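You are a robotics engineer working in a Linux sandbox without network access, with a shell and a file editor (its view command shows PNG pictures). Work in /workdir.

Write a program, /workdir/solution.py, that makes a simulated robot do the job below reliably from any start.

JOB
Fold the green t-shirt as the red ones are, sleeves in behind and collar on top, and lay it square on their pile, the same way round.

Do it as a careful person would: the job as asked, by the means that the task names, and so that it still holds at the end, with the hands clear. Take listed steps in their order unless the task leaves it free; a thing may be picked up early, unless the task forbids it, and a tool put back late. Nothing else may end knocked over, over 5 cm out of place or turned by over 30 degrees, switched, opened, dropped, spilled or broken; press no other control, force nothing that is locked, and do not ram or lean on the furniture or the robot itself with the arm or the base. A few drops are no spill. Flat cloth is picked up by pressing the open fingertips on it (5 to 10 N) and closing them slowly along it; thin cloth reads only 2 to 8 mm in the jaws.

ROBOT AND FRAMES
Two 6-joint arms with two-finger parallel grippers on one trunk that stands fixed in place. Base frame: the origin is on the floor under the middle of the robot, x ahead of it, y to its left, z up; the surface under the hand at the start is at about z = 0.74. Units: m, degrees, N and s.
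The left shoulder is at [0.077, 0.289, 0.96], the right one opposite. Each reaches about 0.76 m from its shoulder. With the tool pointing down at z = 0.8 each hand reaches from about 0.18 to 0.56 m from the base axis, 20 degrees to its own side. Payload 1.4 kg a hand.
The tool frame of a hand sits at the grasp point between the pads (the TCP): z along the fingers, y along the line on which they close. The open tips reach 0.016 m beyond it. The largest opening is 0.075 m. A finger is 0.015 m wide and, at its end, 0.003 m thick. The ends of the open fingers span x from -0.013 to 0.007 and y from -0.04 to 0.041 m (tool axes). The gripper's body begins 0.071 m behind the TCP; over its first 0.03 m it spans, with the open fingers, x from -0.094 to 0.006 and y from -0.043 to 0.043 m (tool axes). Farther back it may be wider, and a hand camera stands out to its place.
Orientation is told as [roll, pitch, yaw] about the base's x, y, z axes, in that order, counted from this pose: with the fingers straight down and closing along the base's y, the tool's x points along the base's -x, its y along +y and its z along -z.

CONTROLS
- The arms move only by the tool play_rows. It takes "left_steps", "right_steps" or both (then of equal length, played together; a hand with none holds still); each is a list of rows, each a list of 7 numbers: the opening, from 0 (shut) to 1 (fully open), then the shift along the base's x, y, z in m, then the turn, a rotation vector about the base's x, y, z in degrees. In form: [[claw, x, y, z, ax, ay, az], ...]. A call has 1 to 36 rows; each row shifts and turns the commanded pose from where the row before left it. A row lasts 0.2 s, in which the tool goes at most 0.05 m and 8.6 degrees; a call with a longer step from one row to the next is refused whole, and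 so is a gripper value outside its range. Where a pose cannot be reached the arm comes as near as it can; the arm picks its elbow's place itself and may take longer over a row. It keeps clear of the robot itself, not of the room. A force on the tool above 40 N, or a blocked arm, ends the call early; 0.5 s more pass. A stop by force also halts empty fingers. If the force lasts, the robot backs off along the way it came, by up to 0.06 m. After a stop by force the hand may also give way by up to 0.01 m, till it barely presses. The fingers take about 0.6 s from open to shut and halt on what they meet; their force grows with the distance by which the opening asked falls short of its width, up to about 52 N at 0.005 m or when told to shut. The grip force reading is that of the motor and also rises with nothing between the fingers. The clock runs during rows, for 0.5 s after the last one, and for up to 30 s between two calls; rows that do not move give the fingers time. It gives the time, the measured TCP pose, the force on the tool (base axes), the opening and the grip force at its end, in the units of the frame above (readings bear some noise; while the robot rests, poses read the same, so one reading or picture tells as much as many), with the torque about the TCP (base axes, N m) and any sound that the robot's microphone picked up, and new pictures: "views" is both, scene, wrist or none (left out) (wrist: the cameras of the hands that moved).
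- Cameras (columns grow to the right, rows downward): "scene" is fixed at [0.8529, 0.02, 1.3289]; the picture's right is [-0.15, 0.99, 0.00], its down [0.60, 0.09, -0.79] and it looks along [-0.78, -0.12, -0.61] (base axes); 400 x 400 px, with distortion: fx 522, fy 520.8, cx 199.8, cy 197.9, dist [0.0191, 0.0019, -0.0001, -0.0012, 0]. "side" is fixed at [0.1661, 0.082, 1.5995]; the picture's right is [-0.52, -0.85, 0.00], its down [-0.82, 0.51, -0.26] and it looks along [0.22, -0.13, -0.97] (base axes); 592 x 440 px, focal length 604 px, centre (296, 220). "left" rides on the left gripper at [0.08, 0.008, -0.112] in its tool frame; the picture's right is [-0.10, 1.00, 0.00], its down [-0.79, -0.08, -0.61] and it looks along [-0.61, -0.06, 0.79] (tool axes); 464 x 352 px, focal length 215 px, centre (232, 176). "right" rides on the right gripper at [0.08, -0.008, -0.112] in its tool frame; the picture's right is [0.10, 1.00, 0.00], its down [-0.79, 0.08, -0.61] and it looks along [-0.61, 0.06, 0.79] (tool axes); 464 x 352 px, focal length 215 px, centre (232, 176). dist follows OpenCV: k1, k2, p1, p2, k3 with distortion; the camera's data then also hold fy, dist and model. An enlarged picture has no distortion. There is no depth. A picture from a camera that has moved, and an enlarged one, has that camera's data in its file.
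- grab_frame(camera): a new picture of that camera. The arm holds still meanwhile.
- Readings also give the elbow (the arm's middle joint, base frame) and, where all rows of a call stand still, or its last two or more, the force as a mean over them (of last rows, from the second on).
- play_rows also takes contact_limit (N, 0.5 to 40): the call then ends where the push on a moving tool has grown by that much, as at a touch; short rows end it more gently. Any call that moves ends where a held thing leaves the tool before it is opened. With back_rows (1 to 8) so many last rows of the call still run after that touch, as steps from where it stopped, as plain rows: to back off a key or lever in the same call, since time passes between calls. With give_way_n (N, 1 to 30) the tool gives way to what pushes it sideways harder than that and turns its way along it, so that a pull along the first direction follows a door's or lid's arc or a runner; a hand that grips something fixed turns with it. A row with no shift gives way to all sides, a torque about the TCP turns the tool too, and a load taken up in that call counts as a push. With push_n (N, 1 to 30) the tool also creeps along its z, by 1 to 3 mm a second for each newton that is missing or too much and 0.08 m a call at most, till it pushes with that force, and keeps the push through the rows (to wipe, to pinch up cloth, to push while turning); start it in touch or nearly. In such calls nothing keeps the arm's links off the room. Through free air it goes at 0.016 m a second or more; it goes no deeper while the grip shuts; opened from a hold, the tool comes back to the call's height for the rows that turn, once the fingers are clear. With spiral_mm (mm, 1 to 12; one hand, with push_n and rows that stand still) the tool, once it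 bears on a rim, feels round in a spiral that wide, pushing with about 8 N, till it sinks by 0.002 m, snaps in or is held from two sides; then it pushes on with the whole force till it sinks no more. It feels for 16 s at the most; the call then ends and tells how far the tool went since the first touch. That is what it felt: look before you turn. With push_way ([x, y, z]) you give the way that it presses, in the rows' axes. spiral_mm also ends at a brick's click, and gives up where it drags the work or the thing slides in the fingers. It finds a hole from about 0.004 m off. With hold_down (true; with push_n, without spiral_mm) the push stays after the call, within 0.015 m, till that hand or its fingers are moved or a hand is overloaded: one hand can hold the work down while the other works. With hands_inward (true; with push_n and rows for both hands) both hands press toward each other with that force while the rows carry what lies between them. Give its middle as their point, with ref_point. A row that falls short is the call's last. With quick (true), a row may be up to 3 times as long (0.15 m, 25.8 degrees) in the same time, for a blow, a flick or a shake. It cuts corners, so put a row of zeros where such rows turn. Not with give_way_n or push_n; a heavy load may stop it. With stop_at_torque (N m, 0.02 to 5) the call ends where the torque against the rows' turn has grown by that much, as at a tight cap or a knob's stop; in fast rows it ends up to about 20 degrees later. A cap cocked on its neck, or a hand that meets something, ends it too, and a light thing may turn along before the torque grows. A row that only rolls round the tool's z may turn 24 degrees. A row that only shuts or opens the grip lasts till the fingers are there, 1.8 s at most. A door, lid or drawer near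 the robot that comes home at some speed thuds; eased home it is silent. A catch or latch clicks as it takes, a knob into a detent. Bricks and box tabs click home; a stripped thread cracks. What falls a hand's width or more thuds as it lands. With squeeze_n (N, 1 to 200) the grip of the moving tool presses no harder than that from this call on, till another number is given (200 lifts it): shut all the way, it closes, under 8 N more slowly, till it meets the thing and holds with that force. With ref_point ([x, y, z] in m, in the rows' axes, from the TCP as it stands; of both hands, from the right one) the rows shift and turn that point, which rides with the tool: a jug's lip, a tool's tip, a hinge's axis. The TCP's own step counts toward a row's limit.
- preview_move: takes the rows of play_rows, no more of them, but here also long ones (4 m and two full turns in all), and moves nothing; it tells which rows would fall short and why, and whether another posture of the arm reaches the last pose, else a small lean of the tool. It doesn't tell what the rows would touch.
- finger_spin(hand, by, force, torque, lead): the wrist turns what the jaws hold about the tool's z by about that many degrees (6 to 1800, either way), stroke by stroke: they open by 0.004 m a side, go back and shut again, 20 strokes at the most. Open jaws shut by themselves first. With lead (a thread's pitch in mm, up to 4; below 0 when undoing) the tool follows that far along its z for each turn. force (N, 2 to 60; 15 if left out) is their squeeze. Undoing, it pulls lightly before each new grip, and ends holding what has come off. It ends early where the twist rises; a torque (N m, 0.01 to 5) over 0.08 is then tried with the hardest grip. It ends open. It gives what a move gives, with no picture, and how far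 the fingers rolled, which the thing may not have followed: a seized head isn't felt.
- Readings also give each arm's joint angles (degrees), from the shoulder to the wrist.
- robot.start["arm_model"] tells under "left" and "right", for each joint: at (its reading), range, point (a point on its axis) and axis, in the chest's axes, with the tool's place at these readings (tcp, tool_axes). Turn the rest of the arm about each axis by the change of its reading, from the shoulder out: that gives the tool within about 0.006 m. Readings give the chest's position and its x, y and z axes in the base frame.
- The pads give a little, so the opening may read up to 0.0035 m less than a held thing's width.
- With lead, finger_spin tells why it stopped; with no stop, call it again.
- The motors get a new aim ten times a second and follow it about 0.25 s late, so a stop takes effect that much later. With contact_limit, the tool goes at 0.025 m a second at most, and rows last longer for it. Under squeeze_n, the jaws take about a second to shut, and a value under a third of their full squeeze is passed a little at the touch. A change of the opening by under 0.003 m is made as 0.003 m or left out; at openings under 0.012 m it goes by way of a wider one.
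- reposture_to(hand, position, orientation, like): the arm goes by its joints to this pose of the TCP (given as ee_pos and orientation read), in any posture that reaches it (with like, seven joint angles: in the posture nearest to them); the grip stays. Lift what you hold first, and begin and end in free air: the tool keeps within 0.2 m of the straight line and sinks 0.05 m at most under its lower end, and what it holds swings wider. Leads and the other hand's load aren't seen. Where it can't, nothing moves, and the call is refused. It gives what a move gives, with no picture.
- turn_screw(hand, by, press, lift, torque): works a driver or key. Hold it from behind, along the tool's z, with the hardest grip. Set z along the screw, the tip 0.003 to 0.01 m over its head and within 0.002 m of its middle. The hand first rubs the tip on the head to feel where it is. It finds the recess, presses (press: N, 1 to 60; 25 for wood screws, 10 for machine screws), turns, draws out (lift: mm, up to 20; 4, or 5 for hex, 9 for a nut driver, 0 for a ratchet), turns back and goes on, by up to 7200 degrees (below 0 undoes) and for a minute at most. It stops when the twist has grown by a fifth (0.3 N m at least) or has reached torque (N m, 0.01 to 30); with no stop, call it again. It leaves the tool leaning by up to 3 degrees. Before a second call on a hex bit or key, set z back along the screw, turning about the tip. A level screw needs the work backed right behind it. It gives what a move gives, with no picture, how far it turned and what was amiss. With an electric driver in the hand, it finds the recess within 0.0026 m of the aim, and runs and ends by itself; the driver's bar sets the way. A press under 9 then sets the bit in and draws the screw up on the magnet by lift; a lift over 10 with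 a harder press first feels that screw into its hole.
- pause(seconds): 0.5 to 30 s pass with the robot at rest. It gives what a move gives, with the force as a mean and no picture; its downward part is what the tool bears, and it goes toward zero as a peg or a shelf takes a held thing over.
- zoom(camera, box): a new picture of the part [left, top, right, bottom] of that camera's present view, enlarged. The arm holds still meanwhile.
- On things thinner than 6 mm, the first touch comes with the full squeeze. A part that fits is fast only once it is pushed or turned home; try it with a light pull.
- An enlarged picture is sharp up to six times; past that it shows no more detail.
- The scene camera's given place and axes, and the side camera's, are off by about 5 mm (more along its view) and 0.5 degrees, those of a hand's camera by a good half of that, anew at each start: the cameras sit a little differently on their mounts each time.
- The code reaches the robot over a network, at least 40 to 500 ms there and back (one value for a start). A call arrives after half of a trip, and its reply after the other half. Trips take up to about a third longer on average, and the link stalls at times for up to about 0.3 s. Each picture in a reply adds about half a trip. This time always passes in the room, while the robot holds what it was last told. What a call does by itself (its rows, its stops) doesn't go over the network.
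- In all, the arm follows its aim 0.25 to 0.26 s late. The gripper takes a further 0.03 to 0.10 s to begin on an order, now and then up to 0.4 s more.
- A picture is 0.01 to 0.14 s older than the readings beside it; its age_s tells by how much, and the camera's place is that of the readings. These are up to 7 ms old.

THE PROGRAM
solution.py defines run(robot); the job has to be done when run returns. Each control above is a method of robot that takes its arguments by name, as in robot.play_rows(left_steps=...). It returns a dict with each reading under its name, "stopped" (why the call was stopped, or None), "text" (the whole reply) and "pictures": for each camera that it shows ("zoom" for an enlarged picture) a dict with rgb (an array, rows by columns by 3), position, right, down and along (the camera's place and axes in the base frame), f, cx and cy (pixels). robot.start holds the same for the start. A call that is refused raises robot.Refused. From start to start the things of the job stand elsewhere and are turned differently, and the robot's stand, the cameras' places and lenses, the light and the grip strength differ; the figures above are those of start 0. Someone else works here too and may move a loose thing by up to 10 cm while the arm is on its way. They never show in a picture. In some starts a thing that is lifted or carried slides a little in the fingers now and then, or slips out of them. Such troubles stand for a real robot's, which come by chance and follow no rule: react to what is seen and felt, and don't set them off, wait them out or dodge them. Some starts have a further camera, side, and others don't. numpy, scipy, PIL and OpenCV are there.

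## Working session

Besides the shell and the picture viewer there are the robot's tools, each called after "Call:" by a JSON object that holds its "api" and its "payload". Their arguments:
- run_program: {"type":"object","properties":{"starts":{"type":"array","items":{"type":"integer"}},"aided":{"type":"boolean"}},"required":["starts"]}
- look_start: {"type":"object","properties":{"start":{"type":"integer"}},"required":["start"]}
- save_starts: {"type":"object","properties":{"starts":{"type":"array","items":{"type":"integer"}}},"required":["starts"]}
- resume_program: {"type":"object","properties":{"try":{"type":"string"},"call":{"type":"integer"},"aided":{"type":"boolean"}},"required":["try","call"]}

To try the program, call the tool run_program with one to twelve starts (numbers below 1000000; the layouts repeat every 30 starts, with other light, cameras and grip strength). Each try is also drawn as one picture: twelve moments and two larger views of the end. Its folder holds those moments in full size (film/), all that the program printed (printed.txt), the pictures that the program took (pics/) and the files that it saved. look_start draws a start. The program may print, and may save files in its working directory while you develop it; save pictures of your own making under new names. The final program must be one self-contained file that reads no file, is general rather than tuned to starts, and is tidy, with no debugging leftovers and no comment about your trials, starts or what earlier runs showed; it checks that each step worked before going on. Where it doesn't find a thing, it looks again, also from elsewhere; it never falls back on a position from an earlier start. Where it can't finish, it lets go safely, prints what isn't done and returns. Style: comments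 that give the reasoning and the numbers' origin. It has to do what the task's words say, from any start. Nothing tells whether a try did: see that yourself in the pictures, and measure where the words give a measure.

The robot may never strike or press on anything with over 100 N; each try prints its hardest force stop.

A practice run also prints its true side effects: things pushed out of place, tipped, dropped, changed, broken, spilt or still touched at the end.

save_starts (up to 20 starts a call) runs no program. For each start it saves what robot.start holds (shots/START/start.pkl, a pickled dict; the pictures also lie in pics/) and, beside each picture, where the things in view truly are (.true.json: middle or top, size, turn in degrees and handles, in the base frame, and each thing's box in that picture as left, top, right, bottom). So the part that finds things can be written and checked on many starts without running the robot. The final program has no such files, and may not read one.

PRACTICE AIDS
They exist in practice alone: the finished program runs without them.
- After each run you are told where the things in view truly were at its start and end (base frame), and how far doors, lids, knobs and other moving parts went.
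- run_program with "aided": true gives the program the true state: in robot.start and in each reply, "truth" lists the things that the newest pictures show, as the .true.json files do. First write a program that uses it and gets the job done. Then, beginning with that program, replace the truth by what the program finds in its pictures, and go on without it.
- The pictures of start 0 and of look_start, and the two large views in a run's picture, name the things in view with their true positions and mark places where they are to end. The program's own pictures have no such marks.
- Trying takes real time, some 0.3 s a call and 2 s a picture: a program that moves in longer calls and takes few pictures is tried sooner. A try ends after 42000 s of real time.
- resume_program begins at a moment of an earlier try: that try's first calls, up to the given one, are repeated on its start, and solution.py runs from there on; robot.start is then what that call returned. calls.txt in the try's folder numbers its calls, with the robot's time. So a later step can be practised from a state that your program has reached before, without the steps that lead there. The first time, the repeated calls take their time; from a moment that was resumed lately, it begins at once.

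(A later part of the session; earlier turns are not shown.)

View /workdir/v/a.png

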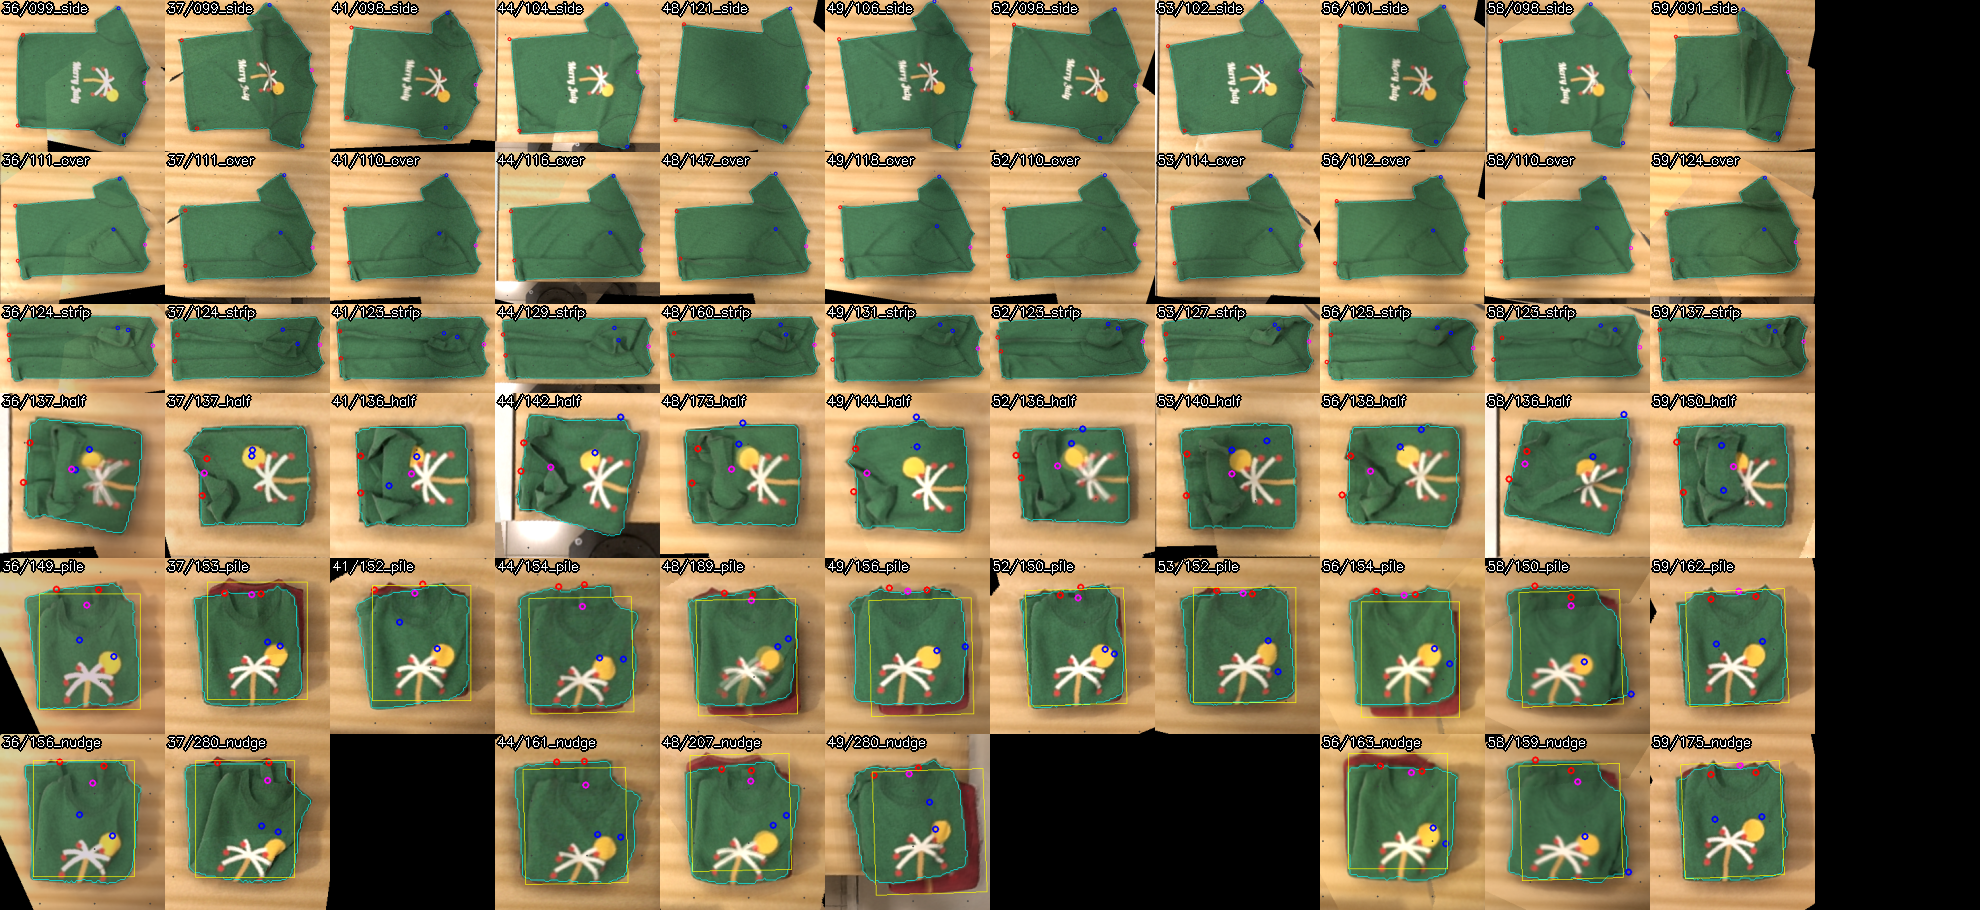

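```bash
cd /workdir; grep -n "# pile\|# pinched\|# nudge\|MISS\|# carried\|# room" runs/020_start49/log.txt | sed 's/array//g;s/np.float64//g' | cut -c1-190 | tail -32; cat runs/020_start49/printed.txt | tail; grep -h "# pile" runs/020_start48/log.txt runs/020_start56/log.txt| cut -c1-150;  grep -h "pinched" runs/020_start{48,56,41,59}/log.txt | grep -v left | sed 's/array//g' | cut -c1-150
```

```text
173:   # pinched {'left': (([0.534, 0.194, 0.74 ]), ([0.532, 0.196]), 8, 0.0, 0.0037), 'right': (([ 0.557, -0.158,  0.741]), ([ 0.556, -0.157]), 83, 9.0, 0.0029)}
199:   # pinched {'left': (([0.462, 0.186, 0.741]), ([0.467, 0.184]), -87, 0.0, 0.0036), 'right': (([ 0.561, -0.115,  0.741]), ([ 0.561, -0.114]), -18, 14.0, 0.0037)}
221:   # pinched {'left': (([ 0.291, -0.216,  0.746]), ([ 0.286, -0.216]), -87, 30.0, 0.0025), 'right': (([ 0.431, -0.199,  0.745]), ([ 0.438, -0.2  ]), 93, 30.0, 0.0019)}
238:   # pile {'centre': ([ 0.353, -0.627]), 'yaw': 1.4688040018081665, 'size': ([0.212, 0.186])}
245:   # pinched {'right': (([0.413, 0.027, 0.746]), ([0.415, 0.023]), 40, 0.0, 0.0073)}
253:   # carried [ 0.275 -0.691  0.797] [ 0.267 -0.699] 0.0069
258:   # pile {'centre': ([ 0.338, -0.639]), 'yaw': 1.4688040018081665, 'size': ([0.212, 0.186])}
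263:   # nudge [-0.082 -0.077] [-0.02 -0.02] expect [-0.002  0.002] 0.5
269:   # pinched {'right': (([ 0.282, -0.691,  0.789]), ([ 0.277, -0.696]), -45, 3.0, 0.0053)}
278:   # pile {'centre': ([ 0.351, -0.639]), 'yaw': 1.4688040018081665, 'size': ([0.212, 0.186])}
289:   # pinched {'right': (([ 0.412, -0.554,  0.787]), ([ 0.409, -0.552]), 58, 0.0, 0.0009)}
292:   # MISS the fingers missed the cloth
295:   # pile {'centre': ([ 0.351, -0.634]), 'yaw': 1.4688040018081665, 'size': ([0.212, 0.186])}
306:   # pinched {'right': (([ 0.403, -0.554,  0.787]), ([ 0.409, -0.553]), -90, 0.0, 0.003)}
325:   # pinched {'left': (([ 0.554, -0.008,  0.743]), ([ 0.553, -0.004]), 19, 27.0, 0.0034)}
352:   # pinched {'left': (([0.271, 0.183, 0.746]), ([0.278, 0.19 ]), -50, 0.0, 0.0046), 'right': (([ 0.496, -0.041,  0.741]), ([ 0.496, -0.041]), 1, 7.0, 0.0032)}
382:   # pinched {'left': (([0.499, 0.164, 0.74 ]), ([0.499, 0.165]), -8, 0.0, 0.003), 'right': (([ 0.525, -0.123,  0.739]), ([ 0.527, -0.125]), 106, 0.0, 0.0032)}
405:   # pinched {'left': (([0.47 , 0.187, 0.741]), ([0.475, 0.185]), -87, 0.0, 0.0037), 'right': (([ 0.582, -0.111,  0.742]), ([ 0.583, -0.112]), -12, 20.0, 0.0029)}
427:   # pinched {'left': (([ 0.286, -0.204,  0.746]), ([ 0.281, -0.204]), -87, 30.0, 0.0029), 'right': (([ 0.425, -0.203,  0.745]), ([ 0.428, -0.202]), 93, 30.0, 0.0024)}
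444:   # pile {'centre': ([ 0.342, -0.635]), 'yaw': 1.8475861549377441, 'size': ([0.224, 0.201])}
451:   # pinched {'right': (([0.401, 0.03 , 0.747]), ([0.403, 0.024]), 39, 0.0, 0.0087)}
459:   # carried [ 0.264 -0.698  0.799] [ 0.256 -0.704] 0.0079
466:   # pile {'centre': ([ 0.275, -0.678]), 'yaw': 1.8475861549377441, 'size': ([0.224, 0.201])}
471:   # nudge [-0.079 -0.065] [-0.045 -0.045] expect [ 0.023 -0.005] -2.2
477:   # pinched {'right': (([ 0.269, -0.698,  0.79 ]), ([ 0.263, -0.701]), -56, 7.0, 0.0079)}
486:   # pile {'centre': ([ 0.24 , -0.716]), 'yaw': 1.8475861549377441, 'size': ([0.224, 0.201])}
491:   # nudge [-0.077 -0.064] [-0.045 -0.045] expect [ 0.01  -0.008] -1.4
497:   # pinched {'right': (([ 0.227, -0.738,  0.793]), ([ 0.219, -0.744]), -54, 25.0, 0.0083)}
504:   # pile {'centre': ([ 0.226, -0.729]), 'yaw': 1.8475861549377441, 'size': ([0.224, 0.201])}
509:   # nudge [-0.081  0.074] [-0.025  0.012] expect [0.013 0.014] 4.0
515:   # pinched {'right': (([ 0.175, -0.637,  0.776]), ([ 0.174, -0.661]), -127, 0.0, 0.0069)}
522:   # pile {'centre': ([ 0.226, -0.731]), 'yaw': 1.8475861549377441, 'size': ([0.224, 0.201])}
   # pile {'centre': array([ 0.354, -0.581]), 'yaw': 1.1457479000091553, 'size': array([0.21, 0.18])}
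   # pile {'centre': array([ 0.336, -0.588]), 'yaw': 1.1457479000091553, 'size': array([0.21, 0.18])}
   # pile {'centre': array([ 0.336, -0.588]), 'yaw': 1.1457479000091553, 'size': array([0.21, 0.18])}
   # pile {'centre': array([ 0.356, -0.585]), 'yaw': 1.1457479000091553, 'size': array([0.21, 0.18])}
   # pile {'centre': array([ 0.355, -0.53 ]), 'yaw': 0.0, 'size': array([0.21, 0.18])}
   # pile {'centre': array([ 0.337, -0.54 ]), 'yaw': 0.0, 'size': array([0.21, 0.18])}
   # pile {'centre': array([ 0.355, -0.538]), 'yaw': 0.0, 'size': array([0.21, 0.18])}
   # pinched {'right': (([ 0.339, -0.258,  0.743]), ([ 0.334, -0.258]), 72, 0.0, 0.004)}
   # pinched {'right': (([0.403, 0.171, 0.749]), ([0.401, 0.17 ]), 67, 27.0, 0.0026)}
   # pinched {'right': (([0.408, 0.036, 0.749]), ([0.412, 0.032]), 41, 3.0, 0.0079)}
   # pinched {'right': (([ 0.284, -0.654,  0.793]), ([ 0.278, -0.659]), -45, 7.0, 0.0063)}
   # pinched {'right': (([ 0.267, -0.528,  0.791]), ([ 0.258, -0.519]), -131, 0.0, 0.0073)}
   # pinched {'right': (([ 0.413, -0.228,  0.743]), ([ 0.408, -0.229]), 82, 0.0, 0.0047)}
   # pinched {'right': (([0.414, 0.026, 0.748]), ([0.418, 0.021]), 38, 0.0, 0.007)}
   # pinched {'right': (([ 0.29 , -0.597,  0.791]), ([ 0.284, -0.602]), -45, 0.0, 0.0067)}
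   # pinched {'right': (([ 0.424, -0.474,  0.788]), ([ 0.417, -0.467]), 44, 0.0, 0.0018)}
   # pinched {'right': (([ 0.384, -0.241,  0.742]), ([ 0.375, -0.243]), -86, 0.0, 0.0028)}
   # pinched {'right': (([0.419, 0.034, 0.748]), ([0.42 , 0.031]), 41, 6.0, 0.0076)}
   # pinched {'right': (([ 0.41 , -0.489,  0.785]), ([ 0.404, -0.487]), 59, 0.0, 0.0)}
   # pinched {'right': (([ 0.429, -0.072,  0.743]), ([ 0.428, -0.074]), 76, 0.0, 0.0043)}
   # pinched {'right': (([0.417, 0.068, 0.749]), ([0.42 , 0.062]), 43, 9.0, 0.0074)}
   # pinched {'right': (([ 0.337, -0.495,  0.789]), ([ 0.329, -0.501]), -45, 0.0, 0.0078)}
   # pinched {'right': (([ 0.468, -0.36 ,  0.787]), ([ 0.464, -0.355]), 59, 0.0, 0.0)}
   # pinched {'right': (([ 0.46 , -0.359,  0.787]), ([ 0.461, -0.357]), -77, 0.0, 0.0023)}
   # pinched {'right': (([ 0.532, -0.046,  0.744]), ([ 0.532, -0.046]), -2, 14.0, 0.0023)}
```

View /workdir/runs/020_start49/film.png

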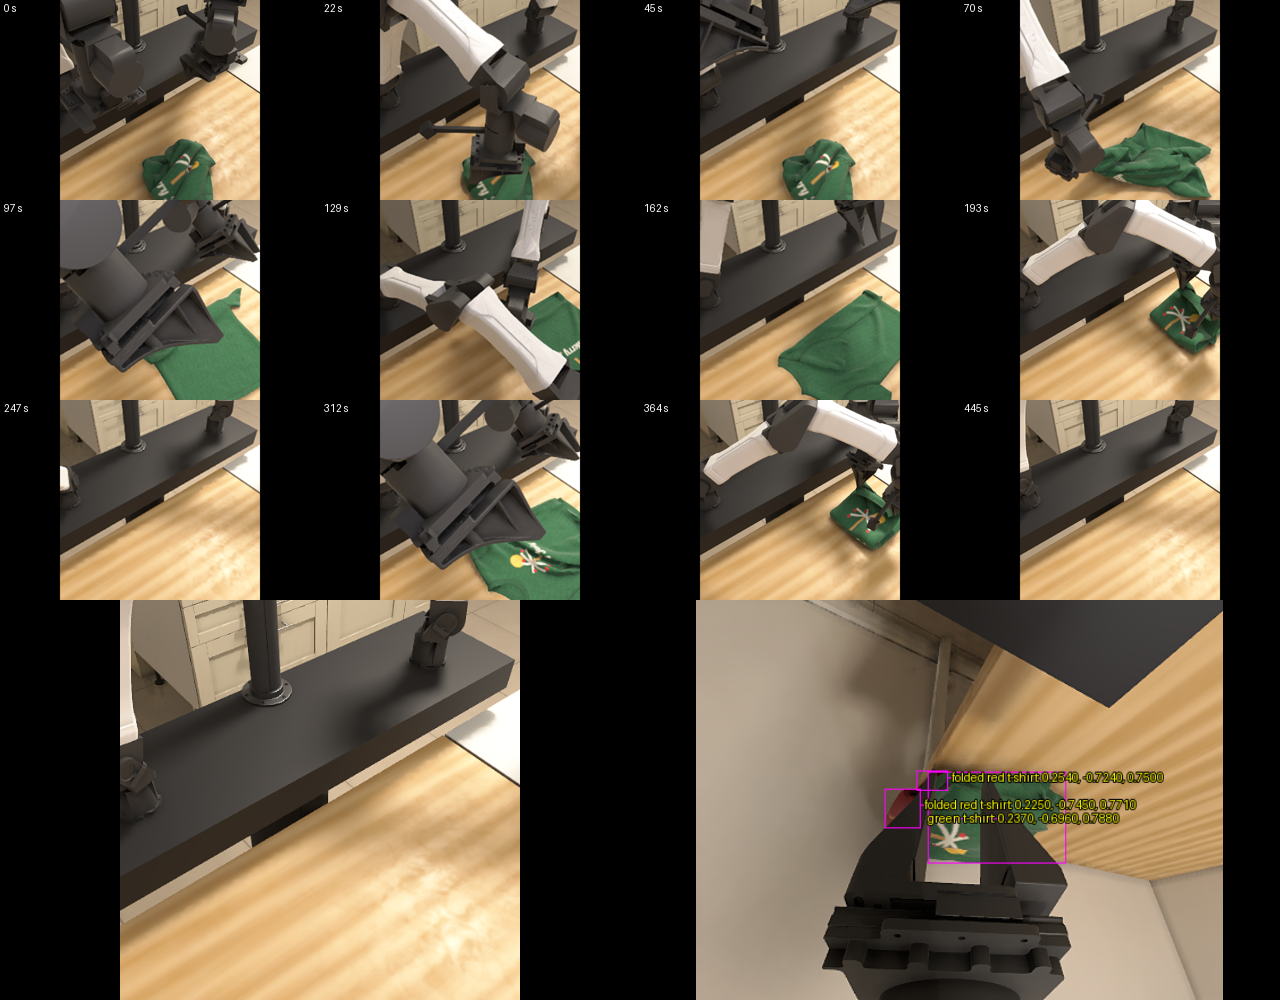

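```bash
cd /workdir; wc -l src/*.py exp/e13.py
```

```text
  164 src/a_arm.py
  238 src/b_cal.py
  235 src/c_rig.py
  172 src/d_see.py
   97 src/d_shirt.py
  293 src/e_work.py
  535 src/f_job.py
   20 exp/e13.py
 1754 total
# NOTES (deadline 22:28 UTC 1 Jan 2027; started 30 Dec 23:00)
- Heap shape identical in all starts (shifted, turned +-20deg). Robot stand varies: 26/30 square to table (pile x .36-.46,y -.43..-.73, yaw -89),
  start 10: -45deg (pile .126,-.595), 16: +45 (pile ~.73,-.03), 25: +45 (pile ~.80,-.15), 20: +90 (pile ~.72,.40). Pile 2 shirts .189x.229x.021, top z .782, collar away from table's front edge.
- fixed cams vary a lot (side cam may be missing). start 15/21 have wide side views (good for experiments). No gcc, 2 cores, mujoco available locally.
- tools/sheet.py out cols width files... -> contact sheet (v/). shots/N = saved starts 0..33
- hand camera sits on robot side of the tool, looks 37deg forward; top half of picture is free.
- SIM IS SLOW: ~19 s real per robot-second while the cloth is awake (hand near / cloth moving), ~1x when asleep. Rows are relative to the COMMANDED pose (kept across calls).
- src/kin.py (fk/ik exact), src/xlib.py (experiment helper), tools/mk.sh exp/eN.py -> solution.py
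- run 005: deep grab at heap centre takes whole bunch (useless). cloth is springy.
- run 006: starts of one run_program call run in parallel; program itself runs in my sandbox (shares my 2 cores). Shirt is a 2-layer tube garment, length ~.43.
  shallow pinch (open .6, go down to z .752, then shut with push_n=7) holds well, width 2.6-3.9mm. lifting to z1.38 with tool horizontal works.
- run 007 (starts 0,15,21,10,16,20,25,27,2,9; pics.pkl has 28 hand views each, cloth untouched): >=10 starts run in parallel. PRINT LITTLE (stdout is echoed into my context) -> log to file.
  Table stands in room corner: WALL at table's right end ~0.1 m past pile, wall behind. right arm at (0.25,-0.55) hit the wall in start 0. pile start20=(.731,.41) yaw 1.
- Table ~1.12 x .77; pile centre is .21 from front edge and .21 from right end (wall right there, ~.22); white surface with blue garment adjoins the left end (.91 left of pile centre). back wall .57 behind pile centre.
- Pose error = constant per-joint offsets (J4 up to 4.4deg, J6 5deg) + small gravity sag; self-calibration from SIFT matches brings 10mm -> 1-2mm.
PLAN: calibrate -> lowest-point regrasps on table until diagonal (sleeve tip + opposite hem corner) -> 2-hand lay-down -> fit folded template -> hem corners -> lay face down
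  -> side folds -> half fold -> ONE-handed carry to pile (left arm can't reach it).
```

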